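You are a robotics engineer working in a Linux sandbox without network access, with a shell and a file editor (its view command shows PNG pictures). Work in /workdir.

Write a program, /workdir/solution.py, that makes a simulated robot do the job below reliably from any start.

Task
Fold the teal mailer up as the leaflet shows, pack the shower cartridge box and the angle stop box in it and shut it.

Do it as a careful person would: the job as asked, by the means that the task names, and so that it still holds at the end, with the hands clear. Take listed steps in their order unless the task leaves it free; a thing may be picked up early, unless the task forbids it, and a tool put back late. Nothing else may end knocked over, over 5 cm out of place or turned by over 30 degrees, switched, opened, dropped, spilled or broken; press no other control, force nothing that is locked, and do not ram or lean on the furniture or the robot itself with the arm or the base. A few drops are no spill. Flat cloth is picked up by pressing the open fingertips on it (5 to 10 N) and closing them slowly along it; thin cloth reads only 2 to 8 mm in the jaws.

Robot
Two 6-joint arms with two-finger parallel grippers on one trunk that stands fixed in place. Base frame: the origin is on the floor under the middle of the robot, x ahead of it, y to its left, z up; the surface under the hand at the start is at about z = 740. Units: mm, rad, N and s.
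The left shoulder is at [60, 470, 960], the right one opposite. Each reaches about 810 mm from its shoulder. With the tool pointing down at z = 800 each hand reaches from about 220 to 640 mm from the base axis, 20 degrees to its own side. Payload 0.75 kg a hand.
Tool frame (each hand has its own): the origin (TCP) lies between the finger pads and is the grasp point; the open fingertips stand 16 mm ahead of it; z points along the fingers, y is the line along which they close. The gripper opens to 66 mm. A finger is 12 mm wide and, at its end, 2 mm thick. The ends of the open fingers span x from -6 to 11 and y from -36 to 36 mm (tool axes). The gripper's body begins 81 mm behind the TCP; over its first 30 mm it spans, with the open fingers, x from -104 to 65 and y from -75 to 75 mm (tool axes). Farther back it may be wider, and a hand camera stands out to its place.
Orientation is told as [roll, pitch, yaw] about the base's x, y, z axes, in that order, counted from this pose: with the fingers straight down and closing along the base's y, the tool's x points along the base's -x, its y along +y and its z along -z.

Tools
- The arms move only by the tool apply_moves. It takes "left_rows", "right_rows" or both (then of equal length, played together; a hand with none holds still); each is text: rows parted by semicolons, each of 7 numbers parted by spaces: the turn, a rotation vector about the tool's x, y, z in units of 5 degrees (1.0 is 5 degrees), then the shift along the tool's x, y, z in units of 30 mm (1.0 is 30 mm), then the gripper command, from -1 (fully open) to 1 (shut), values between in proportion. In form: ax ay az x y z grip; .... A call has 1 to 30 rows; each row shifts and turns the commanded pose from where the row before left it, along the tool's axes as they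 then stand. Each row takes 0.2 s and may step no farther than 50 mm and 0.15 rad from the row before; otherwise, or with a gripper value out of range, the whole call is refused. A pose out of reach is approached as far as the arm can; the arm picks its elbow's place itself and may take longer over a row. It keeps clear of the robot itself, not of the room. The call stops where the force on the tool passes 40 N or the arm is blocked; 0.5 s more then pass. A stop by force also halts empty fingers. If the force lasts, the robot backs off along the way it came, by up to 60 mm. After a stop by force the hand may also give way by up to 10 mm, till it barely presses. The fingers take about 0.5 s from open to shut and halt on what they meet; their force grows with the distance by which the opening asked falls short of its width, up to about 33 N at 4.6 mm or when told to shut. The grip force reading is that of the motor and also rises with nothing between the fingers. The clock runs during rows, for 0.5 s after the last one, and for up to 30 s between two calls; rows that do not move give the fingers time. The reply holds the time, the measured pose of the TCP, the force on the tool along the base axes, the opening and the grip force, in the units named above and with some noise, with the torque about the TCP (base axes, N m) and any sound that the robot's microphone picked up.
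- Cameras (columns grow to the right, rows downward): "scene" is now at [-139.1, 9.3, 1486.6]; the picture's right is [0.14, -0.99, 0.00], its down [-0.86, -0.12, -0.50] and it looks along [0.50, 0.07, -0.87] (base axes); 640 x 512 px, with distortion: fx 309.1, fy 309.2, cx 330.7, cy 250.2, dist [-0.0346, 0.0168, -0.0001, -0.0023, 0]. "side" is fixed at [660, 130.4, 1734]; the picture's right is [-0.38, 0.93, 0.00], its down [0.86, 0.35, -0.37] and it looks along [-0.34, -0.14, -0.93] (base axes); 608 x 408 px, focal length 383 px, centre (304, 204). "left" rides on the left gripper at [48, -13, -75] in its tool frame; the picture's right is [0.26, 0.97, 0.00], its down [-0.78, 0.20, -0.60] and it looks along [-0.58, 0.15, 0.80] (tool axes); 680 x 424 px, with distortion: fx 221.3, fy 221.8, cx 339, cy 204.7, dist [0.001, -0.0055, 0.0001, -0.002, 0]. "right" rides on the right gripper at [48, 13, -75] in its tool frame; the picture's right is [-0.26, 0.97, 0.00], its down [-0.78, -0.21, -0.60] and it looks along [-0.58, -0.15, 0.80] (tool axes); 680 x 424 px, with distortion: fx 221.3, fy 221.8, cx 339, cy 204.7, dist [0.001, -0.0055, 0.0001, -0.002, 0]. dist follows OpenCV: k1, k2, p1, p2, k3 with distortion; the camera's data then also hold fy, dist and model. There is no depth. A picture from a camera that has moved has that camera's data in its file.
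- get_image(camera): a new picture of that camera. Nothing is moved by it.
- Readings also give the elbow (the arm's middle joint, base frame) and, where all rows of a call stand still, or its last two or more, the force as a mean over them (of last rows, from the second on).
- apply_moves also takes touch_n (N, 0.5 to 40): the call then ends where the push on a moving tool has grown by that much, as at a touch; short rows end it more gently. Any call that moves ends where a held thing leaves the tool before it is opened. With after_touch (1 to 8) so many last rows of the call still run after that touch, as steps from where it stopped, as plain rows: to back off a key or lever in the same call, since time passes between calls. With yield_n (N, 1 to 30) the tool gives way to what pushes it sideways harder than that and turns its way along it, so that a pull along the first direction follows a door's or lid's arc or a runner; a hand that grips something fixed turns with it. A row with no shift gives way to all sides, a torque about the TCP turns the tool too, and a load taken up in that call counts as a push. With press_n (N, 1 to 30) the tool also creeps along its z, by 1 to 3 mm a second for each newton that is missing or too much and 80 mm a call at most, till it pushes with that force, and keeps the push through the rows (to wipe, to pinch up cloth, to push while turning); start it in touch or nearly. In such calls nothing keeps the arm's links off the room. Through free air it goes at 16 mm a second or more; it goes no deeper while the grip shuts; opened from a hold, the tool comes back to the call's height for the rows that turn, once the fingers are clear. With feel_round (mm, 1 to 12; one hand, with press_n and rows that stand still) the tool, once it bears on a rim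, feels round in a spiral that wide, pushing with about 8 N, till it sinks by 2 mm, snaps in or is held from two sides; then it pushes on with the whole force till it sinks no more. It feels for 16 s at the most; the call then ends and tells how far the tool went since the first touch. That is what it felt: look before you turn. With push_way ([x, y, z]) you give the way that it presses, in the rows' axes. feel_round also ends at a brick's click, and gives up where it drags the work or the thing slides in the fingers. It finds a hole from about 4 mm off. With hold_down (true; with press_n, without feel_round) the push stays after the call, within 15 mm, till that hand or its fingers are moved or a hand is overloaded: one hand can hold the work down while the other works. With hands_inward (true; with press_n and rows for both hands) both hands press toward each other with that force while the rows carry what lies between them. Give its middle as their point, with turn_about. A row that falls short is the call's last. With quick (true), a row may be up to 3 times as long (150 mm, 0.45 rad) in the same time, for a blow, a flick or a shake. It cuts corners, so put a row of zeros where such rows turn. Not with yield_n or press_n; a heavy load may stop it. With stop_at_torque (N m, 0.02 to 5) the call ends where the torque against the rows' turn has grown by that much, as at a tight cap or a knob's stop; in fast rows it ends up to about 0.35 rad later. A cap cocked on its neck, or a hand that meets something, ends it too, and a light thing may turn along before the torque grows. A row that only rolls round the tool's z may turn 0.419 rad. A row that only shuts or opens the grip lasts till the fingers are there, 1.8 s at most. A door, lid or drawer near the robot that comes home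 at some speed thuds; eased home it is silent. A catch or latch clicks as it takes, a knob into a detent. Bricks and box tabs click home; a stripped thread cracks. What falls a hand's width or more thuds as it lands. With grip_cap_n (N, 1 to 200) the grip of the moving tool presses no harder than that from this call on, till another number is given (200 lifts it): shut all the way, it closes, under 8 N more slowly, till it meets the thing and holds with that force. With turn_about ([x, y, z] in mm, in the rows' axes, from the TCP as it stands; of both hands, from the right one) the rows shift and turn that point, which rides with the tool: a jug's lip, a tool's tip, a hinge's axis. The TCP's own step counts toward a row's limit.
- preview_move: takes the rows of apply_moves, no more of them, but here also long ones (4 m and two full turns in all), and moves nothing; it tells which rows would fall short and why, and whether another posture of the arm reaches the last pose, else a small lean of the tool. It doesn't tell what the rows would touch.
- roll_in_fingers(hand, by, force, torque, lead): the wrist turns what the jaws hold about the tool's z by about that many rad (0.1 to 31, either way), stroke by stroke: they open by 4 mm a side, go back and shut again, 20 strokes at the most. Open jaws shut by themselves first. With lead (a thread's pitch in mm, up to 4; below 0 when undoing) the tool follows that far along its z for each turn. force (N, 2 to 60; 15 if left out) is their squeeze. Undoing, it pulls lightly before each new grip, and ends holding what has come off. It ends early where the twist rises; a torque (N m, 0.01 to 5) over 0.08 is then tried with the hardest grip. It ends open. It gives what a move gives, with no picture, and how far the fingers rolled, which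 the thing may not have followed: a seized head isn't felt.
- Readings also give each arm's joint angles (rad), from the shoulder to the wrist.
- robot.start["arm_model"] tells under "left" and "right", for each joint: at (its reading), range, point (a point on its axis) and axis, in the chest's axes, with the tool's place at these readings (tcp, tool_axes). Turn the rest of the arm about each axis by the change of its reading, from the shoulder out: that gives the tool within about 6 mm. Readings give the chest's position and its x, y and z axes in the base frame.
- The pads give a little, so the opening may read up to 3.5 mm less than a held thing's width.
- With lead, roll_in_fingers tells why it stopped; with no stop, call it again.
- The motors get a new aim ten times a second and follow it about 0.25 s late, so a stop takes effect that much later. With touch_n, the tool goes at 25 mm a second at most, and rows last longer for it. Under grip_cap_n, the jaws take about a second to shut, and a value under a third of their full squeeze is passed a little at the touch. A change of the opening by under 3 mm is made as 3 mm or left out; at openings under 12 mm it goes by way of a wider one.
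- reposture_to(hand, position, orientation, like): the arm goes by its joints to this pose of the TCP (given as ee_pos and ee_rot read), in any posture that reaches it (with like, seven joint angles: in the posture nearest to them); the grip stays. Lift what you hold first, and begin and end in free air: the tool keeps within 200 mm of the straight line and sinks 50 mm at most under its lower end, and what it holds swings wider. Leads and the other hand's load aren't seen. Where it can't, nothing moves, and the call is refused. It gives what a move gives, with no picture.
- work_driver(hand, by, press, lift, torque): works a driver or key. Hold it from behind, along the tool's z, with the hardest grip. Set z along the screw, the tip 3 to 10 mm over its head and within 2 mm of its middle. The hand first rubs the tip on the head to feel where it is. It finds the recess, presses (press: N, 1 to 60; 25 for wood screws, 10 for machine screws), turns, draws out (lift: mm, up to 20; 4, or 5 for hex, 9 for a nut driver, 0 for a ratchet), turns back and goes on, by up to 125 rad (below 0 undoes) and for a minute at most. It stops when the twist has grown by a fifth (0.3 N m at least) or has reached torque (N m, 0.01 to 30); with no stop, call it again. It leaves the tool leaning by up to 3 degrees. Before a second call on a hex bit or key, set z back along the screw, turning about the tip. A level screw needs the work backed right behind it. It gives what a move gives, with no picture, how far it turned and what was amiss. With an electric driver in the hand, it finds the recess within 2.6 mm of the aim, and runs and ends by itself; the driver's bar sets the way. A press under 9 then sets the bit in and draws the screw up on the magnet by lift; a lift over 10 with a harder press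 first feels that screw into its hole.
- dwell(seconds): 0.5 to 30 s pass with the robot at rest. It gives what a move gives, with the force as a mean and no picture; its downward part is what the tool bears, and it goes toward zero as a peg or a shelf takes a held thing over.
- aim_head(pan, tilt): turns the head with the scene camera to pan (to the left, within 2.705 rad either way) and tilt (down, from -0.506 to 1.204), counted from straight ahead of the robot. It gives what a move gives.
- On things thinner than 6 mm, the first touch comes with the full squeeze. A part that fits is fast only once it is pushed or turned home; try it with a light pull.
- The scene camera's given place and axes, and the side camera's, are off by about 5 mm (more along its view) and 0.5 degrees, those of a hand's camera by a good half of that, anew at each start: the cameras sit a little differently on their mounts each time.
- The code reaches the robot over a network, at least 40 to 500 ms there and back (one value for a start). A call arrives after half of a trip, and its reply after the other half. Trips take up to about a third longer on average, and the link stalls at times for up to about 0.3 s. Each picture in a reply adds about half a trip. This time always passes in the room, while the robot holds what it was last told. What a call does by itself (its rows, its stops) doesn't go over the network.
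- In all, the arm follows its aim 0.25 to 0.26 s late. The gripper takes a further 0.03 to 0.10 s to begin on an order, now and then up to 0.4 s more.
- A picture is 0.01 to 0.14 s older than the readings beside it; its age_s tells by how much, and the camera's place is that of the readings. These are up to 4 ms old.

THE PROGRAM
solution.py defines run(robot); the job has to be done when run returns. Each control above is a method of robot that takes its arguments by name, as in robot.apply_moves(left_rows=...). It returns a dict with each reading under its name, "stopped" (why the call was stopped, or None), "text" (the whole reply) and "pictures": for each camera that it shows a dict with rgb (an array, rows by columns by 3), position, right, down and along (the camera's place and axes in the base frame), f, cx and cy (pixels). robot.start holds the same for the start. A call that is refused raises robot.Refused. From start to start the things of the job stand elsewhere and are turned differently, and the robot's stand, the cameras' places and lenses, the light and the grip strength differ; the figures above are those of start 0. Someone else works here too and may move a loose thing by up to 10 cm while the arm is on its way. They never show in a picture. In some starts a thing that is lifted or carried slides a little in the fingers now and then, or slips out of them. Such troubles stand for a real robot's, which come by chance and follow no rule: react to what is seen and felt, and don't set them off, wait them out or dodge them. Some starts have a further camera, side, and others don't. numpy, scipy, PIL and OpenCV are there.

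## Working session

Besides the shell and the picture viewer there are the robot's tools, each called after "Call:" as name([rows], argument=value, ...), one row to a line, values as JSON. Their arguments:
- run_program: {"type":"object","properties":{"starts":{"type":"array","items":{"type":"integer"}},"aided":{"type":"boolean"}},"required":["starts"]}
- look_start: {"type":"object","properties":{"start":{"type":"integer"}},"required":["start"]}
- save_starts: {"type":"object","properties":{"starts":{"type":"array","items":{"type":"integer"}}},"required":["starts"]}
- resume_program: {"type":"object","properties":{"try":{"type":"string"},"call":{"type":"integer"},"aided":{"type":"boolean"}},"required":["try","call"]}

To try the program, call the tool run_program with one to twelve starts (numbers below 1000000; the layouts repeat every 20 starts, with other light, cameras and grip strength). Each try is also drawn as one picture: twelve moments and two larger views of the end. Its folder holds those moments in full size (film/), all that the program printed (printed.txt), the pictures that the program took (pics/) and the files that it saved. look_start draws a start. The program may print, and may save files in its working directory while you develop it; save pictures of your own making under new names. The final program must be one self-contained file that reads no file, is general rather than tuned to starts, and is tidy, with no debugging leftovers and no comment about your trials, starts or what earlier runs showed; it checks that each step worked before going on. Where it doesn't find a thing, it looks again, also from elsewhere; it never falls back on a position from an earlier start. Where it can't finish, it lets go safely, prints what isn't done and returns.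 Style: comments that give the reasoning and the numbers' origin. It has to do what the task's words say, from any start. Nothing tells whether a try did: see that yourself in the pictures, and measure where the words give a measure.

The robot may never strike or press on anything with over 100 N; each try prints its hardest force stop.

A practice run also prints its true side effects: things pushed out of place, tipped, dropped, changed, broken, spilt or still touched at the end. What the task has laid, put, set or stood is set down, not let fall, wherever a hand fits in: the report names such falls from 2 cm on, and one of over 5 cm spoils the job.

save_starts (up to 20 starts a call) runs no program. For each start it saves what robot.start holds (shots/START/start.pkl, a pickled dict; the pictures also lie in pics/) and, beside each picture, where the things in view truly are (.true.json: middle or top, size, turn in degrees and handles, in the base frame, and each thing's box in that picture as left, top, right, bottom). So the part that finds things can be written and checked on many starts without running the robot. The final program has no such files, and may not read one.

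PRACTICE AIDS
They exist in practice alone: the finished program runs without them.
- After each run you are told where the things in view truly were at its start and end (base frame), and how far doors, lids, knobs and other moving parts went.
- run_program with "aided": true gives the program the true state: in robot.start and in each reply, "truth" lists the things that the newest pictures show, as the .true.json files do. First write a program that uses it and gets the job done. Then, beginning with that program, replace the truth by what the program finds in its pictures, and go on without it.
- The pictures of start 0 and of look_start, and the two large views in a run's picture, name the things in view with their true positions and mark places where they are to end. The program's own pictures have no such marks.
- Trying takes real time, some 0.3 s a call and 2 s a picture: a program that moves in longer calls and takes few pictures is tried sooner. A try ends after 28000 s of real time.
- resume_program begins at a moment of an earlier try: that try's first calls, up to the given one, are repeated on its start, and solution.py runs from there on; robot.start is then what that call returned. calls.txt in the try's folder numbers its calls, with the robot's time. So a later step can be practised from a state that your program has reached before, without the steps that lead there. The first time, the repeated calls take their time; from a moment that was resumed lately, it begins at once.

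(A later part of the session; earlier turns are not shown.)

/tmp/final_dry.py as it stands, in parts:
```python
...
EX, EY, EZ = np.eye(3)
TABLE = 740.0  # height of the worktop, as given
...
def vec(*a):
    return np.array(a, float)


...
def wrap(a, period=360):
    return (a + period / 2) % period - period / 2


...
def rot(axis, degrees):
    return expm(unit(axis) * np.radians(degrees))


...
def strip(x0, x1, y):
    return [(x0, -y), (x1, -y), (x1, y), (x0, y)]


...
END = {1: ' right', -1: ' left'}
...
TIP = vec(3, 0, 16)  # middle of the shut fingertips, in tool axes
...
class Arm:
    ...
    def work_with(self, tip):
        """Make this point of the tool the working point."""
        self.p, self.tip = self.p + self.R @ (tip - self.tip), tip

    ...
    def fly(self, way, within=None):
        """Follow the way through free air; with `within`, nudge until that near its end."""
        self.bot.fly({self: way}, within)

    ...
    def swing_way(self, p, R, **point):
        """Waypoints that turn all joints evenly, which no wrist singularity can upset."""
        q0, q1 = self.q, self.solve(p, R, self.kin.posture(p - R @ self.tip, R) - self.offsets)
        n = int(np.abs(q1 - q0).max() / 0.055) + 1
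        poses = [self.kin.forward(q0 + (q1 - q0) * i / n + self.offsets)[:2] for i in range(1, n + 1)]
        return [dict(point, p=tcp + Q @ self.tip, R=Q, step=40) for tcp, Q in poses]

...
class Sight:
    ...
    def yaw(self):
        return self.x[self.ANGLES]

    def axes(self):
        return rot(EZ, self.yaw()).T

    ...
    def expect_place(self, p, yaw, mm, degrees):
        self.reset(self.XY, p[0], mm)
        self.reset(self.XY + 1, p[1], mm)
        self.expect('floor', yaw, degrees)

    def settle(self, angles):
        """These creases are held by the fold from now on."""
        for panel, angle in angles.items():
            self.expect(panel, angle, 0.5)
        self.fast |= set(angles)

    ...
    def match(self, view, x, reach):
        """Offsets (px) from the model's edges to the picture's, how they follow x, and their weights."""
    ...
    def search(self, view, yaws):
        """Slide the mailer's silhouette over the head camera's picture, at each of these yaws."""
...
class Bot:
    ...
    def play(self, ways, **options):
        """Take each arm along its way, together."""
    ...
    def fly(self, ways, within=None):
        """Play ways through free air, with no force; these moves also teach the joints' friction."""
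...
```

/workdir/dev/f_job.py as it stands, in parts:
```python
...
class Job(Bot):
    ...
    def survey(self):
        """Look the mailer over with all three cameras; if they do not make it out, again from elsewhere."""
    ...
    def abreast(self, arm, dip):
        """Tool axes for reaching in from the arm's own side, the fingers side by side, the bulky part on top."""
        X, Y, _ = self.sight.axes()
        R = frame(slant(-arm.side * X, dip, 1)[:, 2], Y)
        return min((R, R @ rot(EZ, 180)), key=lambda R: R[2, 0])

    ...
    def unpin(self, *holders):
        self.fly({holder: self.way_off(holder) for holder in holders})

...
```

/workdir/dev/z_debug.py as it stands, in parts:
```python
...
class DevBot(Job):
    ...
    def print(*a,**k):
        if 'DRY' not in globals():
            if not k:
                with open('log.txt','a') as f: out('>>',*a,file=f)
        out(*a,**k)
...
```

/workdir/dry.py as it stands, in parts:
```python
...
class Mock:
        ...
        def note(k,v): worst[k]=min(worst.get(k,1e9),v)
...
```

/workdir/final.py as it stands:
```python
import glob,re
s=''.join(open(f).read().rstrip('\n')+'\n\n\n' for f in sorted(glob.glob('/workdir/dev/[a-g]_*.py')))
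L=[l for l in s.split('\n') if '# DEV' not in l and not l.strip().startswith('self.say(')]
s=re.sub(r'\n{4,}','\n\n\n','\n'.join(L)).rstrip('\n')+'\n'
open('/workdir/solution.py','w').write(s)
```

View /workdir/pics/s.png

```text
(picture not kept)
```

```bash
cd /workdir && cat dev/e_bot.py; cat dev/z_debug.py; cat dev/x22.py; cat mk.sh lg.sh
```

```text
# ------------------------------------------------------------------ the robot as a whole
class Bot:
    """Both arms, the cameras, and the calls to the robot."""

    def __init__(self, robot):
        self.robot, self.reading = robot, robot.start
        self.arms = self.left, self.right = Arm(self, 'left'), Arm(self, 'right')
        self.sight = Sight(self)

    def arm(self, hand):
        return self.left if hand == 'left' else self.right

    def call(self, control, **arguments):
        reply = getattr(self.robot, control)(**arguments)
        if 'left_ee_pos' in reply:
            self.reading = reply
        return reply

    def picture(self, camera):
        return self.call('get_image', camera=camera)['pictures'][camera]

    def play(self, ways, **options):
        """Take each arm along its way, together."""
        before = {arm: dict(arm.__dict__) for arm in ways}
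        try:
            plans = {arm: arm.plan(way) for arm, way in ways.items()}
        except OutOfReach:
            for arm in ways:
                arm.__dict__.update(before[arm])
            raise
        count, done = max(map(len, plans.values())), 0
        for _ in range(count + 3):
            sent = {arm: arm.sent for arm in plans}
            rows = {arm.hand + '_rows': ';'.join(arm.row(*plan[min(i, len(plan) - 1)]) for i in range(done, min(done + 30, count)))
                    for arm, plan in plans.items()}
            try:
                reply, options = self.call('apply_moves', **rows, **options), {}
            except self.robot.Refused as refusal:
                for arm in plans:
                    arm.sent = sent[arm]
                    arm.from_here()
                raise Trouble(f'a move was refused: {refusal}')
            if 'left the tool' in (reply['stopped'] or '') and not any(arm.load for arm in ways):
                # Card sliding past a finger counts as a loss. Any stop slackens both arms, so both go on.
                for arm in self.arms:
                    arm.sent = arm.read_pose()
                    plans.setdefault(arm, [arm.command(arm.aim)])
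                done += max(int(re.search(r'row (\d+)', reply['text']).group(1)), 1)
                count = max(count, done + 2)
            elif reply['stopped'] or 'short' in reply['text']:
                for arm in self.arms:
                    arm.restart()
                raise Trouble(reply['stopped'] or 'a move fell short')
            else:
                done += 30
            if done >= count:
                break

    def fly(self, ways, within=None):
        """Play ways through free air, with no force; these moves also teach the joints' friction."""
        for arm in ways:
            arm.extra = np.zeros(3)
        for _ in range(4):
            before = {arm: arm.read_joints() for arm in ways}
            self.play({arm: [dict(way[0], force=np.zeros(3))] + way[1:] for arm, way in ways.items()})
            for arm in ways:
                arm.learn(before[arm])
            ways = {arm: [{}] for arm in ways if within and np.linalg.norm(arm.where() - arm.p) > within}
            if not ways:
                break
            for arm in ways:
                arm.q = arm.read_joints()


# ================= development only
import pickle, base64
np.set_printoptions(precision=1, suppress=True, linewidth=200)
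TN={'front wall':'front','back wall':'back','lid':'lid','tuck flap':'tuck'}
for _e in ('left','right'):
    TN.update({f'{_e} front ear':f'front ear {_e}',f'{_e} back ear':f'back ear {_e}',f'{_e} lid wing':f'wing {_e}',f'{_e} outer wall':f'outer {_e}',f'{_e} wall top':f'rim {_e}',f'{_e} inner wall':f'inner {_e}'})
def short(n): return ''.join(w[0] for w in n.split()) if ' ' in n else n
class DevBot(Job):
    def __init__(s,robot):
        s.n=0;s.T={};s.last={};s.S={};s.mark=None
        if 'SNAP' in globals():
            d=pickle.loads(base64.b64decode(SNAP));s.robot=robot
            s.__dict__.update(d['bot']);s.arms=s.left,s.right=Arm.__new__(Arm),Arm.__new__(Arm);s.sight=Sight.__new__(Sight)
            s.views=[];bs=s.boxes;s.boxes=[Box.__new__(Box) for _ in bs]
            for o,v in zip(s.boxes,bs): o.__dict__.update(v)
            for o,v in zip((*s.arms,s.sight),d['parts']): o.__dict__.update(v);o.bot=s
            for a in s.arms: a.__dict__.setdefault('extra',np.zeros(3));k=Kinematics.__new__(Kinematics);k.__dict__.update(a.kin);a.kin=k
        else: super().__init__(robot)
        s.upd(robot.start)
    def snap(s):
        bot={k:v for k,v in s.__dict__.items() if k not in('robot','arms','left','right','sight','views','boxes')}
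        bot['boxes']=[b.__dict__ for b in s.boxes]
        bot['reading']={k:v for k,v in s.reading.items() if k not in('pictures','truth','arm_model')}
        parts=[{k:(v.__dict__ if k=='kin' else None if k=='load' else v) for k,v in o.__dict__.items() if k!='bot'} for o in (*s.arms,s.sight)]
        with open('state.pkl','ab') as f: pickle.dump(dict(n=s.n,bot=bot,parts=parts),f)
    def log(s,*a):
        if 'DRY' in globals(): print(*a)
        with open('log.txt','a') as f: print(*a,file=f)
    def upd(s,r):
        for t in r.get('truth') or []:
            o=s.T.get(t['name']);s.T[t['name']]=dict(t,n=s.n)
            if o and t['name'] in('teal mailer','shower cartridge box','angle stop box'):
                d=np.linalg.norm(np.subtract(o['centre'],t['centre']))
                if d>12 and not any(a.load and a.load.name==t['name'] for a in getattr(s,'arms',())): s.log('   moved',s.n,t['name'],o['centre'],t['centre'],o['yaw'],t['yaw'])
    def call(s,control,**k):
        s.n+=1;r=super().call(control,**k);s.upd(r)
        if r.get('stopped') or 'short' in r.get('text','') or s.extra(r): s.log('!!',s.n,control,(r.get('stopped') or '')[:70],s.extra(r)[:200])
        return r
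    def picture(s,camera):
        s.snap();pic=super().picture(camera)
        if 'DRY' not in globals():
            with open('v%03d_%s.pkl'%(s.n,camera),'wb') as f: pickle.dump(dict(pic,T=s.T,rgb=cv2.imencode('.png',np.ascontiguousarray(pic['rgb']))[1]),f)
        return pic
    def play(s,ways,**k):
        if 'DRY' in globals(): s.robot.bot=s
        return super().play(ways,**k)
    def extra(s,r):
        std=('time_s','left_','right_','chest','head pan','right joints','left joints','stopped in','stops so far')
        return ' | '.join(l for l in r.get('text','').split('\n') if l.strip() and not l.startswith(std)) if 'left_ee_pos' in r else ''
    def tang(s,name): return s.truth().get(name,0)
    def truth(s): return {TN[k[12:]]:t['now'] for k,t in s.T.items() if k[12:] in TN}
    def tr(s,full=False):
        cur={short(k):round(v) for k,v in s.truth().items()};m=s.T.get('teal mailer');o=[]
        if m: cur['M']=(*m['centre'],m['yaw'],m['tilt'])
        for k,v in cur.items():
            if (full and v!=0) or s.last.get(k,0)!=v: o.append(f'{k}={v:.0f}' if k!='M' else 'M=(%.0f %.0f %.0f y%.0f t%.0f)'%v)
        s.last=cur;return ' '.join(o)
    def say(s,tag,*arms):
        Q=s.sight.axes();o=f'#{s.n} {tag}'
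        for a in arms:
            p=a.where();o+=f" {a.hand[0]}{Q@(p-s.sight.centre())} e{Q@(p-a.p)} F{np.round(Q@a.felt()).astype(int)}"+(' w%.1f'%a.gap() if 1<a.gap()<64 else '')
        s.log(o,s.tr());s.snap()
    def debug_fit(s,views,x,hits,share):
        m=s.T.get('teal mailer');t=s.truth();o=''
        if m: o='d(%.1f %.1f %.1f)'%(x[30]-m['centre'][0],x[31]-m['centre'][1],wrap(x[32]-m['yaw']))
        o+=''.join(f' {short(k)}={x[32+INDEX[k]]:.0f}/{v:.0f}' for k,v in t.items() if abs(x[32+INDEX[k]]-v)>2.5)
        if s.S.get('verbose',1) or share<.6: s.log(f"   see#{s.n} {''.join(v.camera[0] for v in views)} {hits} {share:.2f} {o}")
        for v in views if share<.75 else ():
            off,J,_,uv,_=s.sight.match(v,x,3);im=v.rgb.copy();im[v.usable<.5]//=2
            for p,e in zip(uv,off): cv2.circle(im,tuple(np.round(p).astype(int)),0 if v.camera=='scene' else 1,(255,255,0) if abs(e)<1.5 else (255,0,0),-1)
            if share<.75: cv2.imwrite('o%03d_%s.jpg'%(s.n,v.camera),im[::-1,::-1,::-1] if v.camera!='scene' else im[...,::-1])
    def say_box(s,tag,b):
        t=s.T.get(b.name)
        if t: s.log(f"   {tag}#{s.n} {b.name[:6]} fit {b.misfit:.2f} d{b.p-t['centre']} yaw {wrap(np.degrees(np.arctan2(b.R[1,0],b.R[0,0]))-t['yaw'],180):.1f} tilt {np.degrees(np.arccos(min(1,abs(b.R[2,2])))):.0f}/{t['tilt']}")
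    def packed(s,b):
        r=super().packed(b);t=s.T.get(b.name)
        if t: s.log('   packed',r,np.round(getattr(b,'inside',0),2),s.sight.axes()@(t['centre']-vec(*s.T['teal mailer']['centre'][:2],TABLE)),'yaw %.0f'%wrap(t['yaw']-s.sight.yaw(),180),'tilt',t['tilt'])
        return r
    def note(s,what):
        s.snap();cur=s.tr(True).split(' M=');prev=s.S.get('prev',[]);s.S['prev']=cur[0].split()
        o=f"#{s.n} {what}: "+' '.join(c for c in cur[0].split() if c not in prev)+' '+cur[-1]
        s.log('==',o)
        if 'DRY' not in globals() and not s.S.get('loud'): s.S.setdefault('notes',[]).append(o)
def run(robot):
    b=DevBot(robot)
    global print
    out=print
    def print(*a,**k):
        if 'DRY' not in globals():
            if not k:
                with open('log.txt','a') as f: out('>>',*a,file=f)
        out(*a,**k)
    try: main(b)
    except Trouble as e:
        import traceback;print('TROUBLE',e,[f.name+':%d'%f.lineno for f in traceback.extract_tb(e.__traceback__)][2:])
    finally: b.snap();print(*b.S.get('notes',[])[-2:],sep='\n');print('END',b.n,b.tr(True))
_solve=Arm.solve
def solve(self,p,R,near):
    try: return _solve(self,p,R,near)
    except OutOfReach as e:
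        import traceback
        q,left=self.kin.inverse(p-R@self.tip,R,near+self.offsets)
        self.bot.log('   reach',[f.name+':%d'%f.lineno for f in traceback.extract_stack()][-7:-2],np.round(q-self.offsets,2).tolist(),'left %.1f'%left);raise
Arm.solve=solve
def main(b):
    b.fold_box();b.pack();b.shut_box();b.park(*b.arms)
#!/bin/bash
# mk.sh dev/x.py [run call]   (x.py defines main(b))
cd /workdir; cat dev/[a-z]_*.py $1 > solution.py
if [ -n "$2" ]; then python3 - "$2" "$3" <<'PY' >> solution.py
import sys,pickle,base64
sys.path.insert(0,'/workdir')
from tools import snaps
print('SNAP=%r'%base64.b64encode(pickle.dumps(snaps(sys.argv[1])[int(sys.argv[2])])))
PY
fi
python3 -m py_compile solution.py
#!/bin/bash
# lg.sh run from to [width]: log lines by call number
grep -v '^>> *\(#\|==\|see#\|moved\|!!\|seen#\|in hand#\|packed\)' /workdir/runs/$1/log.txt | awk -v a=$2 -v b=$3 '{if(match($0,/#[0-9]+/))n=substr($0,RSTART+1,RLENGTH-1)+0; else if($1=="!!")n=$2+0; if(n>=a&&n<=b)print}' | sed 's/  */ /g; s/\[ /[/g; s/ \]/]/g' | cut -c1-${4:-200}
```

```bash
cd /workdir && ./lg.sh 059_start311 545 580 | tail -20; ls dev/x3*.py; cat dev/x34.py 2>/dev/null; grep -h "shut r\|shut l\|== .*rolling" runs/05[789]_start*/log.txt | grep -v '^>>' | wc -l
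```

```text
#545 free M=(361 -7 741 y-90 t0)
 see#550 slr 385 0.79 d(-1.2 1.4 -0.3)
== #550 shutting the lid: ir=84 back=90 lid=1 tuck=50 (361 -7 742 y-90 t0)
#553 steady r[89.1 -22.4 54.] e[-2.5 -2.4 -0.] F[-2 2 21] w45.7 M=(361 -7 741 y-90 t0)
#560 lid 21 l[-5.6 25.3 128.2] e[-1.6 -1.7 -4.1] F[8 8 -1] back=92 lid=20 M=(361 -7 742 y-90 t0)
#561 lid 43 l[-6.8 -1.6 114.8] e[-2.8 0.2 -1.7] F[5 7 2] lid=40 M=(361 -7 741 y-90 t0)
#562 lid 63 l[-7.7 -20.8 92.2] e[-3.7 -0.6 -2.3] F[2 4 1] lid=62 M=(360 -7 741 y-90 t0)
#563 lid 82 l[-7.6 -29.2 66.3] e[-3.6 1. -1.3] F[1 0 3] lid=81
#566 insisted l[-2.3 -30.1 67.6] e[1.7 0.1 0.1] F[0 2 2] 
#569 off back=91 lid=48 M=(360 -7 741 y-89 t0)
 see#574 slr 342 0.67 d(-3.4 2.4 -0.5)
== #574 shutting the lid: back=91 lid=48 (360 -8 742 y-89 t0)
#577 steady r[89.8 -22. 53.9] e[-1.8 -2. -0.1] F[-1 1 21] w45.7 M=(360 -8 741 y-89 t0)
#580 steer [52. 56.3] l[25.8 -27.2 94.1] e[0.1 -4.5 -6.2] F[8 7 0] w61.9 lid=60
dev/x3.py
dev/x30.py
dev/x31.py
dev/x32.py
dev/x33.py
dev/x34.py
def main(b):
    global WORK_SPOT,WORK_YAW
    for e in END.values(): b.sight.settle({'wing'+e:91})
    _r=Job.repeat;Job.repeat=lambda s,w,d,a,t,**k:_r(s,w,d,a,min(t,2),**k)
    try: b.shut_box()
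    except Trouble as e: print(e)
    WORK_SPOT,WORK_YAW=vec(320,45,TABLE),-72
    b.drag_box();b.survey();b.note('away')
    WORK_SPOT,WORK_YAW=vec(355,0,TABLE),-90
    b.drag_box();b.survey();b.note('home')
232
```

```bash
cd /workdir && cat > /tmp/rolls.py <<'E'
import glob,re
for f in sorted(glob.glob('/workdir/runs/05[89]_start*/log.txt')):
    L=[l.rstrip() for l in open(f) if not l.startswith('>>')]
    gaps=[];see=''
    for l in L:
        if re.match(r'#\d+ shut ',l):
            m=re.search(r' w([\d.]+)',l);gaps.append(m.group(1) if m else '?')
        if re.match(r'#\d+ soft ',l):
            m=re.search(r' w([\d.]+)',l);gaps.append('s'+(m.group(1) if m else '?'))
        if 'see#' in l: see=l.strip()
        if l.startswith('==') and 'rolling' in l:
            side='r' if 'right' in l else 'l'
            print(f.split('/')[-2][-9:].replace('start',''),side,' '.join(gaps),'|',' '.join(re.findall(r'\b[ori]%s=\d+'%side,l)),'| see',' '.join(re.findall(r'\b[ori]%s=-?\d+/\d+'%side,see)),re.search(r' (0\.\d\d|1\.00) ',see).group(1))
            gaps=[]
E
python3 /tmp/rolls.py
```

```text
_200 r 9.0 s8.5 | ir=66 rr=38 or=55 | see ir=90/66 rr=71/38 0.80
_200 r 41.8 41.6 s40.7 | rr=22 | see ir=89/66 rr=-5/22 0.93
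_200 r 41.2 41.0 s40.7 |  | see ir=87/66 rr=-2/22 0.93
_200 r 42.1 41.9 s40.7 |  | see ir=88/66 rr=-2/22 0.93
_201 r 9.2 s9.0 | or=90 rr=82 ir=97 | see rr=90/82 ir=90/97 0.94
_201 l 12.7 8.8 s9.2 | rl=82 ol=90 il=97 | see rl=90/82 il=90/97 0.88
_204 r 9.1 s8.5 | rr=39 ir=65 | see rr=102/39 ir=90/65 0.73
_204 r 40.5 40.0 s40.7 | rr=28 | see rr=34/28 ir=90/65 0.83
_204 r 42.1 41.9 s41.0 | rr=26 | see rr=35/26 ir=90/65 0.84
_204 r 42.0 41.6 s41.0 | rr=25 | see or=57/54 rr=-1/25 ir=88/65 0.92
_205 r 9.0 s8.4 | ir=65 rr=39 or=55 | see ir=90/65 rr=102/39 0.76
_205 r  | rr=35 | see ir=89/65 rr=100/35 0.74
_205 r 41.2 40.9 s40.9 | rr=27 | see ir=90/65 0.81
_205 r 42.6 42.3 s41.2 | rr=24 | see ir=88/65 rr=-2/24 0.91
_206 r 9.2 s8.5 | or=55 rr=41 ir=66 | see rr=102/41 ir=90/66 0.78
_206 r 16.7 6.8 s7.3 | ir=82 | see or=49/55 ir=90/82 0.82
_206 r 16.4 8.6 s8.9 | or=55 rr=6 | see rr=25/6 ir=62/82 0.78
_206 r 42.1 41.8 s39.8 | rr=8 ir=83 | see rr=35/8 ir=53/83 0.91
_209 r 9.0 s9.0 | or=90 rr=81 ir=98 | see rr=90/81 ir=90/98 0.90
_209 l 8.7 s9.0 | ol=90 rl=82 il=97 | see ol=93/90 rl=90/82 il=90/97 0.87
_212 r 21.8 15.4 s11.8 | ir=71 rr=23 | see ir=90/71 rr=40/23 0.72
_212 r 41.9 41.6 s40.6 | ir=75 rr=21 | see ir=90/75 rr=38/21 0.79
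_212 r 41.9 41.6 s40.6 | rr=20 | see ir=90/75 rr=37/20 0.79
_212 r 42.2 41.9 s40.6 | or=55 rr=22 | see ir=90/75 rr=35/22 0.84
_213 r 8.9 s8.6 | or=54 rr=40 ir=65 | see rr=90/40 ir=90/65 0.75
_213 r 41.4 41.2 s41.0 | rr=27 | see rr=35/27 ir=90/65 0.80
_213 r 42.6 42.2 s41.2 | rr=26 | see rr=17/26 ir=88/65 0.81
_213 r 42.2 41.8 s41.4 | rr=30 | see rr=16/30 ir=90/65 0.81
_215 r 9.1 s8.4 | rr=40 ir=65 | see rr=68/40 ir=90/65 0.81
_215 r 13.3 6.1 s8.4 | ir=61 | see or=52/55 ir=29/61 0.91
_215 r 10.3 s8.4 | rr=22 ir=69 | see ir=89/69 0.84
_215 r 42.9 42.6 s40.7 | rr=21 | see ir=90/69 0.83
_217 r 13.8 8.6 s9.0 | ir=99 rr=80 or=90 | see ir=90/99 rr=90/80 0.93
_217 l 9.6 s8.6 | ol=90 rl=82 il=97 | see rl=90/82 il=90/97 0.90
_218 r 11.0 8.7 s9.1 | or=90 rr=82 ir=97 | see rr=90/82 ir=90/97 0.84
_218 l 12.9 8.7 s9.1 | ol=90 rl=81 il=98 | see rl=90/81 il=90/98 0.84
_219 r 9.3 s8.4 | or=55 rr=40 ir=66 | see rr=68/40 ir=90/66 0.83
_219 r 41.9 41.9 s40.9 | rr=24 | see ir=89/66 0.81
_219 r 42.5 42.2 s41.2 | rr=26 | see rr=18/26 ir=88/66 0.81
_219 r 42.2 41.9 s40.9 | rr=24 | see rr=15/24 ir=89/66 0.83
_200 r 10.4 s8.6 | ir=94 rr=85 or=90 | see ir=90/94 rr=90/85 0.86
_200 l 9.0 s9.2 | ol=90 rl=82 il=97 | see rl=90/82 il=90/97 0.82
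_201 r 9.7 s9.1 | or=90 rr=81 ir=98 | see rr=90/81 ir=90/98 0.95
_201 l 9.0 s9.2 | rl=83 ol=90 il=96 | see rl=90/83 il=90/96 0.89
_206 r 8.8 s8.5 | or=90 rr=84 ir=95 | see rr=90/84 ir=90/95 0.90
_206 l 10.0 s8.5 | ol=90 rl=82 il=97 | see rl=90/82 il=90/97 0.92
_218 r 9.1 s8.4 | or=89 rr=86 ir=94 | see rr=90/86 ir=90/94 0.85
_218 l 11.4 8.4 s9.1 | ol=90 rl=82 il=98 | see rl=90/82 il=90/98 0.82
_302 r 9.0 s8.4 | or=90 rr=82 ir=97 | see rr=90/82 ir=90/97 0.94
_302 l 11.0 8.7 s9.0 | ol=90 rl=81 il=98 | see rl=90/81 il=90/98 0.89
_303 r 15.0 9.0 s9.2 | or=90 rr=82 ir=98 | see rr=90/82 ir=90/98 0.94
_303 l 8.8 s8.7 | ol=89 rl=84 il=95 | see rl=90/84 il=90/95 0.94
_307 r 12.3 8.7 s9.0 | rr=82 ir=97 or=90 | see rr=90/82 ir=90/97 0.95
_307 l 11.7 8.4 s9.0 | il=97 rl=82 ol=90 | see il=90/97 rl=90/82 0.95
_308 r 14.3 8.7 s9.0 | or=90 rr=83 ir=96 | see rr=90/83 ir=90/96 0.86
_308 l 12.4 8.7 s9.0 | il=95 rl=84 ol=90 | see il=90/95 rl=90/84 0.84
_310 r 33.6 32.4 s31.7 | rr=5 ir=78 | see ir=75/78 0.87
_310 r 41.8 41.5 s40.3 | rr=6 | see rr=12/6 ir=69/78 0.87
_310 r 42.5 42.2 s40.3 |  | see ir=75/78 0.92
_310 r 42.0 42.0 s40.3 |  | see  0.93
_311 r 13.7 8.6 s9.0 | ir=98 rr=81 or=90 | see ir=90/98 rr=90/81 0.92
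_311 l 13.0 8.6 s9.0 | rl=82 il=97 ol=90 | see rl=90/82 il=90/97 0.87
_314 r 15.8 8.7 s9.2 | or=90 rr=81 ir=98 | see rr=90/81 ir=90/98 0.93
_314 l 13.2 8.5 s9.0 | ol=90 rl=82 il=98 | see rl=90/82 il=90/98 0.87
```

```bash
cd /workdir && cat > dev/x35.py <<'E'
def squeeze(self,goal,yaw,push,dip,z=30,opening=56):
    sight=self.sight
    centre, turn = sight.centre(), wrap(yaw - sight.yaw())
    def touch(arm, t, push=0, clear=0):
        Q, out = rot(EZ, turn * t), arm.side * sight.axes()[0]
        return dict(p=centre + (goal - centre) * t + Q @ out * (98 + clear) + z * EZ,
                    R=Q @ self.abreast(arm, dip), force=-push * Q @ out, step=5)
    for arm in self.arms: arm.work_with(TIP)
    self.fly({arm: arm.swing_way(touch(arm, 0, clear=50)['p'] + 50 * EZ, self.abreast(arm, dip), opening=opening) for arm in self.arms})
    self.fly({arm: [dict(touch(arm, 0, clear=8), step=25)] for arm in self.arms}, within=2)
    self.say('beside',*self.arms)
    self.play({arm: [touch(arm, 0, 1),dict(touch(arm,0,push),n=3)] for arm in self.arms})
    self.say('squeezed',*self.arms)
    for part in np.array_split(np.linspace(0, 1, 12),3):
        self.play({arm: [dict(touch(arm, t, push), step=50) for t in part] for arm in self.arms})
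        self.say('t %.2f'%part[-1], *self.arms)
    self.unpin(*self.arms)
    self.say('off')
    sight.expect_place(goal, yaw, 8, 4)
    self.survey();self.note('push %d dip %d'%(push,dip))
def main(b):
    for e in END.values(): b.sight.settle({'wing'+e:91})
    squeeze(b,vec(395,0,TABLE),-90,7,35)
    squeeze(b,vec(395,0,TABLE) if b.sight.centre()[0]<378 else vec(355,0,TABLE),-90,13,35)
    squeeze(b,vec(395,0,TABLE) if b.sight.centre()[0]<378 else vec(355,0,TABLE),-90,13,22,38)
E
./mk.sh dev/x35.py 059_start311 574 && echo ok
```

```text
ok
```

Call:
resume_program(try="059_start311", call=574, aided=true)

```text
start 311: the program ran to its end; ended at 1726 s after 36 calls; force stops 0; side effects: none; picture: runs/062_start311/film.png
truly, at the start (base frame, mm): teal mailer middle [326.0, -75.0, 741.0], turned -74.0 degrees; shower cartridge box middle [273.0, 240.0, 757.0], turned -54.0 degrees; teal mailer inside top [329.0, -73.0, 743.0], turned -74.0 degrees; angle stop box middle [273.0, -314.0, 756.0], turned -64.0 degrees; teal mailer right inner wall middle [375.0, -243.0, 741.0], turned to 0.0 degrees (shut 90.0, open 0.0); teal mailer right wall top middle [367.0, -217.0, 741.0], turned to -0.0 degrees (shut 90.0, open 0.0); teal mailer right outer wall middle [359.0, -189.0, 741.0], turned to -0.0 degrees (shut 90.0, open 0.0); teal mailer right front ear middle [284.0, -203.0, 741.0], turned to -0.0 degrees (shut 90.0, open 0.0); teal mailer right back ear middle [429.0, -161.0, 741.0], turned to 0.0 degrees (shut 90.0, open 0.0); teal mailer left back ear middle [367.0, 54.0, 741.0], turned to 0.0 degrees (shut 90.0, open 0.0); teal mailer right lid wing middle [501.0, -128.0, 741.0], turned to 0.0 degrees (shut 90.0, open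 0.0); teal mailer left wall top middle [284.0, 67.0, 741.0], turned to -0.0 degrees (shut 90.0, open 0.0); teal mailer left inner wall middle [277.0, 94.0, 741.0], turned to 0.0 degrees (shut 90.0, open 0.0); teal mailer left outer wall middle [292.0, 40.0, 741.0], turned to -0.0 degrees (shut 90.0, open 0.0); teal mailer front wall middle [252.0, -96.0, 741.0], turned to 0.0 degrees (shut 90.0, open 0.0); teal mailer left lid wing middle [445.0, 64.0, 741.0], turned to 0.0 degrees (shut 90.0, open 0.0)
truly, at the end (base frame, mm): teal mailer middle [360.0, -1.0, 741.0], turned -89.0 degrees; shower cartridge box middle [363.0, 30.0, 760.0], turned -93.0 degrees; teal mailer inside top [364.0, -1.0, 743.0], turned -89.0 degrees; angle stop box middle [364.0, -46.0, 759.0], turned -179.0 degrees; teal mailer right lid wing middle [362.0, -82.0, 812.0], turned to 91.2 degrees (shut 90.0, open 0.0); teal mailer left lid wing middle [358.0, 81.0, 812.0], turned to 91.1 degrees (shut 90.0, open 0.0); teal mailer right wall top middle [362.0, -91.0, 792.0], turned to 93.9 degrees (shut 90.0, open 0.0); teal mailer left wall top middle [357.0, 89.0, 792.0], turned to 93.9 degrees (shut 90.0, open 0.0); teal mailer right outer wall middle [362.0, -94.0, 767.0], turned to 89.5 degrees (shut 90.0, open 0.0); teal mailer right front ear middle [332.0, -92.0, 766.0], turned to 89.4 degrees (shut 90.0, open 0.0); teal mailer left outer wall middle [357.0, 93.0, 767.0], turned to 89.5 degrees (shut 90.0, open 0.0); teal mailer right inner wall middle [362.0, -87.0, 767.0], turned to 85.3 degrees (shut 90.0, open 0.0); teal mailer left front ear middle [328.0, 88.0, 766.0], turned to 89.4 degrees (shut 90.0, open 0.0); teal mailer left inner wall middle [357.0, 85.0, 767.0], turned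 to 85.3 degrees (shut 90.0, open 0.0); teal mailer tuck flap middle [314.0, -2.0, 855.0], turned to 50.2 degrees (shut 90.0, open 0.0); teal mailer right back ear middle [391.0, -90.0, 765.0], turned to 89.4 degrees (shut 90.0, open 0.0)
truly, parts that move: teal mailer right inner wall turns from 90 (shut) to 0 (open) degrees: 0 at the start, 0 to 109.7 on the way, 85.3 at the end; teal mailer right wall top turns from 90 (shut) to 0 (open) degrees: -0 at the start, -0 to 98.8 on the way, 93.9 at the end; teal mailer right outer wall turns from 90 (shut) to 0 (open) degrees: -0 at the start, -0.1 to 94.3 on the way, 89.5 at the end; teal mailer right front ear turns from 90 (shut) to 0 (open) degrees: -0 at the start, -0.3 to 148.4 on the way, 89.4 at the end; teal mailer right back ear turns from 90 (shut) to 0 (open) degrees: 0 at the start, 0 to 146 on the way, 89.4 at the end; teal mailer left back ear turns from 90 (shut) to 0 (open) degrees: 0 at the start, -0.6 to 144.5 on the way, 89.4 at the end; teal mailer right lid wing turns from 90 (shut) to 0 (open) degrees: 0 at the start, -1 to 152.4 on the way, 91.2 at the end; teal mailer left wall top turns from 90 (shut) to 0 (open) degrees: -0 at the start, -0 to 98.4 on the way, 93.9 at the end
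#597 push 13 dip 35:  (360 -2 741 y-89 t0)
#610 push 13 dip 22:  (360 -1 741 y-89 t0)
END 610 ir=85 rr=94 or=90 fer=89 ber=89 bel=89 wr=91 rl=94 il=85 ol=90 front=90 wl=91 fel=89 back=91 lid=48 tuck=50 M=(360 -1 741 y-89 t0)
```

```bash
cd /workdir; ./lg.sh 062_start311 574 620 230
```

```text
#576 beside l[-105.8 1.1 31.3] e[0.2 1.1 1.3] F[-2 -3 3] w55.8 r[107.3 0.7 30.5] e[1.3 0.7 0.5] F[3 -2 2] w55.4 M=(360 -8 742 y-89 t0)
#577 squeezed l[-97.8 1.1 30.5] e[0.2 1.1 0.5] F[-11 -2 2] w55.8 r[97.4 0.7 30.3] e[-0.6 0.7 0.3] F[9 -1 0] w55.4 ir=85 rr=94 fer=90 ber=90 bel=90 rl=94 il=85 fel=90 M=(360 -7 742 y-89 t0)
#578 t 0.27 l[-98.4 11.8 30.4] e[1.1 1.1 0.4] F[-9 -4 2] w55.8 r[97. 10.2 31.3] e[0.4 -0. 1.3] F[10 -3 3] w55.4 M=(360 -6 742 y-89 t0)
#579 t 0.64 l[-100.3 25.2 29.6] e[1.1 0.2 -0.4] F[-9 -5 3] w55.8 r[94.8 24.6 30.1] e[0.1 0.7 0.1] F[9 -4 2] w55.4 M=(360 -4 742 y-89 t0)
#580 t 1.00 l[-101.9 37.5 29.1] e[1.4 -1.8 -0.9] F[-9 -5 3] w55.8 r[92.7 37.6 29.3] e[-0.1 0. -0.7] F[10 -3 1] w55.4 M=(360 -2 742 y-89 t0)
#581 off fer=89 ber=89 bel=89 fel=89 M=(360 -2 741 y-89 t0)
 see#585 slr 365 0.73 d(-3.3 1.9 -0.1)
== #585 push 7 dip 35: ir=85 rr=94 rl=94 il=85 back=91 lid=48 (360 -2 741 y-89 t0)
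#588 beside l[-105.1 0.8 30.2] e[0.9 0.8 0.2] F[0 -1 2] w55.8 r[107.5 1.5 28.8] e[1.5 1.5 -1.2] F[2 -3 3] w55.4 
#589 squeezed l[-97.5 2. 31.3] e[0.5 2. 1.3] F[-16 0 0] w55.8 r[97.3 1.4 30.4] e[-0.7 1.4 0.4] F[16 1 -2] w55.4 fer=91 ber=91 bel=91 fel=91 M=(360 -1 742 y-89 t0)
#590 t 0.27 l[-97.6 12. 31.2] e[0.3 1.2 1.2] F[-16 -5 3] w55.8 r[97.5 9.3 30.7] e[-0.6 -0.8 0.7] F[15 -4 3] w55.4 
#591 t 0.64 l[-97.4 24.8 30.2] e[0.3 -0.5 0.2] F[-16 -5 2] w55.8 r[97.4 23. 29.4] e[-0.9 -0.4 -0.6] F[16 -4 2] w55.4 
#592 t 1.00 l[-96.3 38.1 30.4] e[1.2 -1.8 0.4] F[-16 -4 2] w55.8 r[97.5 34.8 29.8] e[-0.9 -1.9 -0.2] F[16 -4 3] w55.4 
#593 off fer=89 ber=89 bel=89 fel=89 M=(360 -2 741 y-89 t0)
 see#597 slr 366 0.73 d(-3.2 2.2 0.1)
== #597 push 13 dip 35: (360 -2 741 y-89 t0)
#601 beside l[-103.9 0.3 37.2] e[2.1 0.3 -0.8] F[-2 -3 3] w55.8 r[106.2 -0.8 37.4] e[0.2 -0.8 -0.6] F[-1 2 -3] w55.4 
#602 squeezed l[-96.5 -0.5 38.5] e[1.5 -0.5 0.5] F[-15 -4 -2] w55.8 r[95.8 -1. 39.6] e[-2.2 -1. 1.6] F[13 -2 0] w55.4 fer=91 ber=91 bel=91 fel=91 M=(360 -1 741 y-89 t0)
#603 t 0.27 l[-96.6 11.5 38.8] e[1.1 0.6 0.8] F[-13 -4 2] w55.8 r[95.7 7.4 39.8] e[-2.5 -2.5 1.8] F[12 -4 3] w55.4 M=(360 -1 742 y-89 t0)
#604 t 0.64 l[-95.9 24.9 39.7] e[1.5 -0.6 1.7] F[-12 -3 2] w55.8 r[96. 19.9 39.1] e[-2.6 -3.1 1.1] F[12 -3 2] w55.4 
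#605 t 1.00 l[-95.5 37.3 37.4] e[1.5 -2.8 -0.6] F[-13 -4 3] w56.2 r[96.5 32.3 38.2] e[-2.4 -3.9 0.2] F[14 -3 3] w55.4 M=(360 -1 742 y-88 t0)
#606 off fer=89 ber=89 bel=89 fel=89 M=(360 -1 741 y-89 t0)
 see#610 slr 368 0.75 d(-3.2 2.0 0.5)
== #610 push 13 dip 22: (360 -1 741 y-89 t0)
>> END 610 ir=85 rr=94 or=90 fer=89 ber=89 bel=89 wr=91 rl=94 il=85 ol=90 front=90 wl=91 fel=89 back=91 lid=48 tuck=50 M=(360 -1 741 y-89 t0)
```

```bash
cd /workdir && cat /tmp/ed.py; grep -n "def slant" -A12 dev/a_math.py; grep -n "def frame" -A8 dev/a_math.py; cat corners.sh dryall.sh; cat dev/x33.py; sed -n 1,60p dev/b_model.py
```

```text
def sub(path, pairs):
    s=open(path).read()
    for a,b in pairs:
        assert s.count(a)==1,(path,s.count(a),a)
        s=s.replace(a,b)
    open(path,'w').write(s)
75:def slant(way, dip, up):
76-    """Fingers along the level direction `way`, dipped by `dip` degrees, one above the other.
77-
78-    up = 1 puts the tool's +y on top, -1 its -y.
79-    """
80-    return frame(way * cosd(dip) - EZ * sind(dip), up * (way * sind(dip) + EZ * cosd(dip)))
81-
68:def frame(z, y):
69-    """Tool axes with the fingers along z, closing as nearly along y as can be."""
70-    z = unit(z)
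71-    y = unit(y - z * (y @ z))
72-    return np.c_[np.cross(y, z), y, z]
73-
74-
75-def slant(way, dip, up):
76-    """Fingers along the level direction `way`, dipped by `dip` degrees, one above the other.
#!/bin/bash
cd /workdir; ./mk.sh dev/${X:-x30}.py; A="$*"
for at in $A; do echo $at; done | OMP_NUM_THREADS=1 xargs -P 2 -I{} sh -c 'AT={} python3 dry.py 5 > /tmp/dry_{}.txt 2>&1'
for at in $A; do echo "--- $at"; grep -E "deck|leaflet|hands|table|wrist|dry ok|Error|REFUSED|line" /tmp/dry_$at.txt | cut -c1-260 | tail -7; done
#!/bin/bash
cd /workdir; printf '%s\n' "$@" | OMP_NUM_THREADS=1 xargs -P 2 -I{} sh -c 'python3 dry.py {} -m > /tmp/dry_{}.txt 2>&1'
for r in "$@"; do echo "--- $r"; grep -E "deck|leaflet|hands|table|wrist|dry ok|Error|REFUSED|line" /tmp/dry_$r.txt | cut -c1-200; done
import os
def main(b):
    b.find_blank()
    x,y,w=map(float,os.environ['AT'].split(','))
    s=b.sight;s.expect_place((x,y),-90+w,1,1)
    s.settle({n+e:89.5 for n in('outer','rim','inner','front ear','back ear') for e in END.values()});s.settle({'front':89.5,'back':89.5})
    for box,a in zip(b.boxes,b.arms): box.p=WAITING_SPOTS[a.hand]+17*EZ;box.R=np.eye(3)
    Job.put_back=lambda s:None
    b.survey();b.pack();b.shut_box()
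    s.expect('lid',48,1);s.expect('tuck',50,1);b.survey();b.drag_box();b.survey()

# ------------------------------------------------------------------ the mailer's shape
# Its own axes: x along the long side, y from the front wall toward the lid, z up, the
# origin under the middle of the floor. The outline is the flat blank's, measured in pictures.
CARD = 3.0
HUB = vec(0, 45, 0)  # the flat blank fits in a circle of 218 mm about this point of it


def both_halves(half):
    return half + [(-x, y) for x, y in half[::-1]]


def strip(x0, x1, y):
    return [(x0, -y), (x1, -y), (x1, y), (x0, y)]


EAR = [(90, 53.2), (132, 54), (136.6, 58.8), (136.6, 84.6), (112, 98.7), (90, 100.3)]
WING = [(82, 104.6), (88.5, 106.2), (94.8, 109.5), (103.8, 117.2), (110.2, 125.5), (117, 136.2),
        (123, 147.8), (123, 180.9), (82, 195.5)]
# name: the panel it hangs on, a point of its crease, the way out from there, its outline
PANELS = {
    'floor': (None, (0, 0), (1, 0), strip(-93.3, 93.3, 51.5)),
    'front': ('floor', (0, -51.5), (0, -1), both_halves([(11, -102), (90, -102), (90, -51.5)])),
    'back': ('floor', (0, 51.5), (0, 1), both_halves([(90, 51.5), (90, 102.6)])),
    'lid': ('back', (0, 102.6), (0, 1), both_halves([(82, 102.6), (82, 202.1)])),
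    'tuck': ('lid', (0, 202.1), (0, 1),
             both_halves([(76.5, 202.1), (76.5, 229), (74.3, 236), (69.8, 241), (63.5, 245), (55, 247)])),
}
END = {1: ' right', -1: ' left'}
for _side, _end in END.items():
    for _name, _parent, _x, _outline in (
            ('front ear', 'front', 90, [(x, -y) for x, y in EAR]),
            ('back ear', 'back', 90, EAR),
            ('wing', 'lid', 82, WING),
            ('outer', 'floor', 93.3, strip(93.3, 144.3, 52.7)),
            ('rim', 'outer' + _end, 144.3, strip(144.3, 151.1, 48.5)),
            ('inner', 'rim' + _end, 151.1, [(151.1, -48.5), (199.5, -45.8), (199.5, 45.8), (151.1, 48.5)])):
        PANELS[_name + _end] = (_parent, (_side * _x, 0), (_side, 0), [(_side * x, y) for x, y in _outline])
INDEX = {name: i for i, name in enumerate(PANELS)}
CORNERS = [np.array([(x, y, z) for x, y in panel[3] for z in (0, CARD)]) for panel in PANELS.values()]
# CARRIED[i, j]: panel i moves when crease j turns
CARRIED = np.eye(len(PANELS), dtype=bool)
for _name, _panel in PANELS.items():
    if _panel[0]:
        CARRIED[INDEX[_name]] |= CARRIED[INDEX[_panel[0]]]


def bounding_planes(name):
    """A panel as the planes that bound it (normal, offset), and which of these faces are teal.

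    Both sides and the creases are; the cut edges show the brown flutes.
    """
    outline = np.array(PANELS[name][3], float)
    sides = np.roll(outline, -1, 0) - outline
    normals = sides[:, ::-1] * vec(1, -1) / np.linalg.norm(sides, axis=1, keepdims=True)
    normals *= np.sign(normals[0] @ (outline[0] - outline.mean(0)))
    creases = [(crease, out) for other, (parent, crease, out, _) in PANELS.items() if parent and name in (other, parent)]
    teal = [any(abs(n @ out) > 0.999 and abs((p - crease) @ out) < 0.1 for crease, out in creases)
            for n, p in zip(normals, outline)]
    planes = np.c_[normals, np.zeros(len(outline)), (normals * outline).sum(1)]
```

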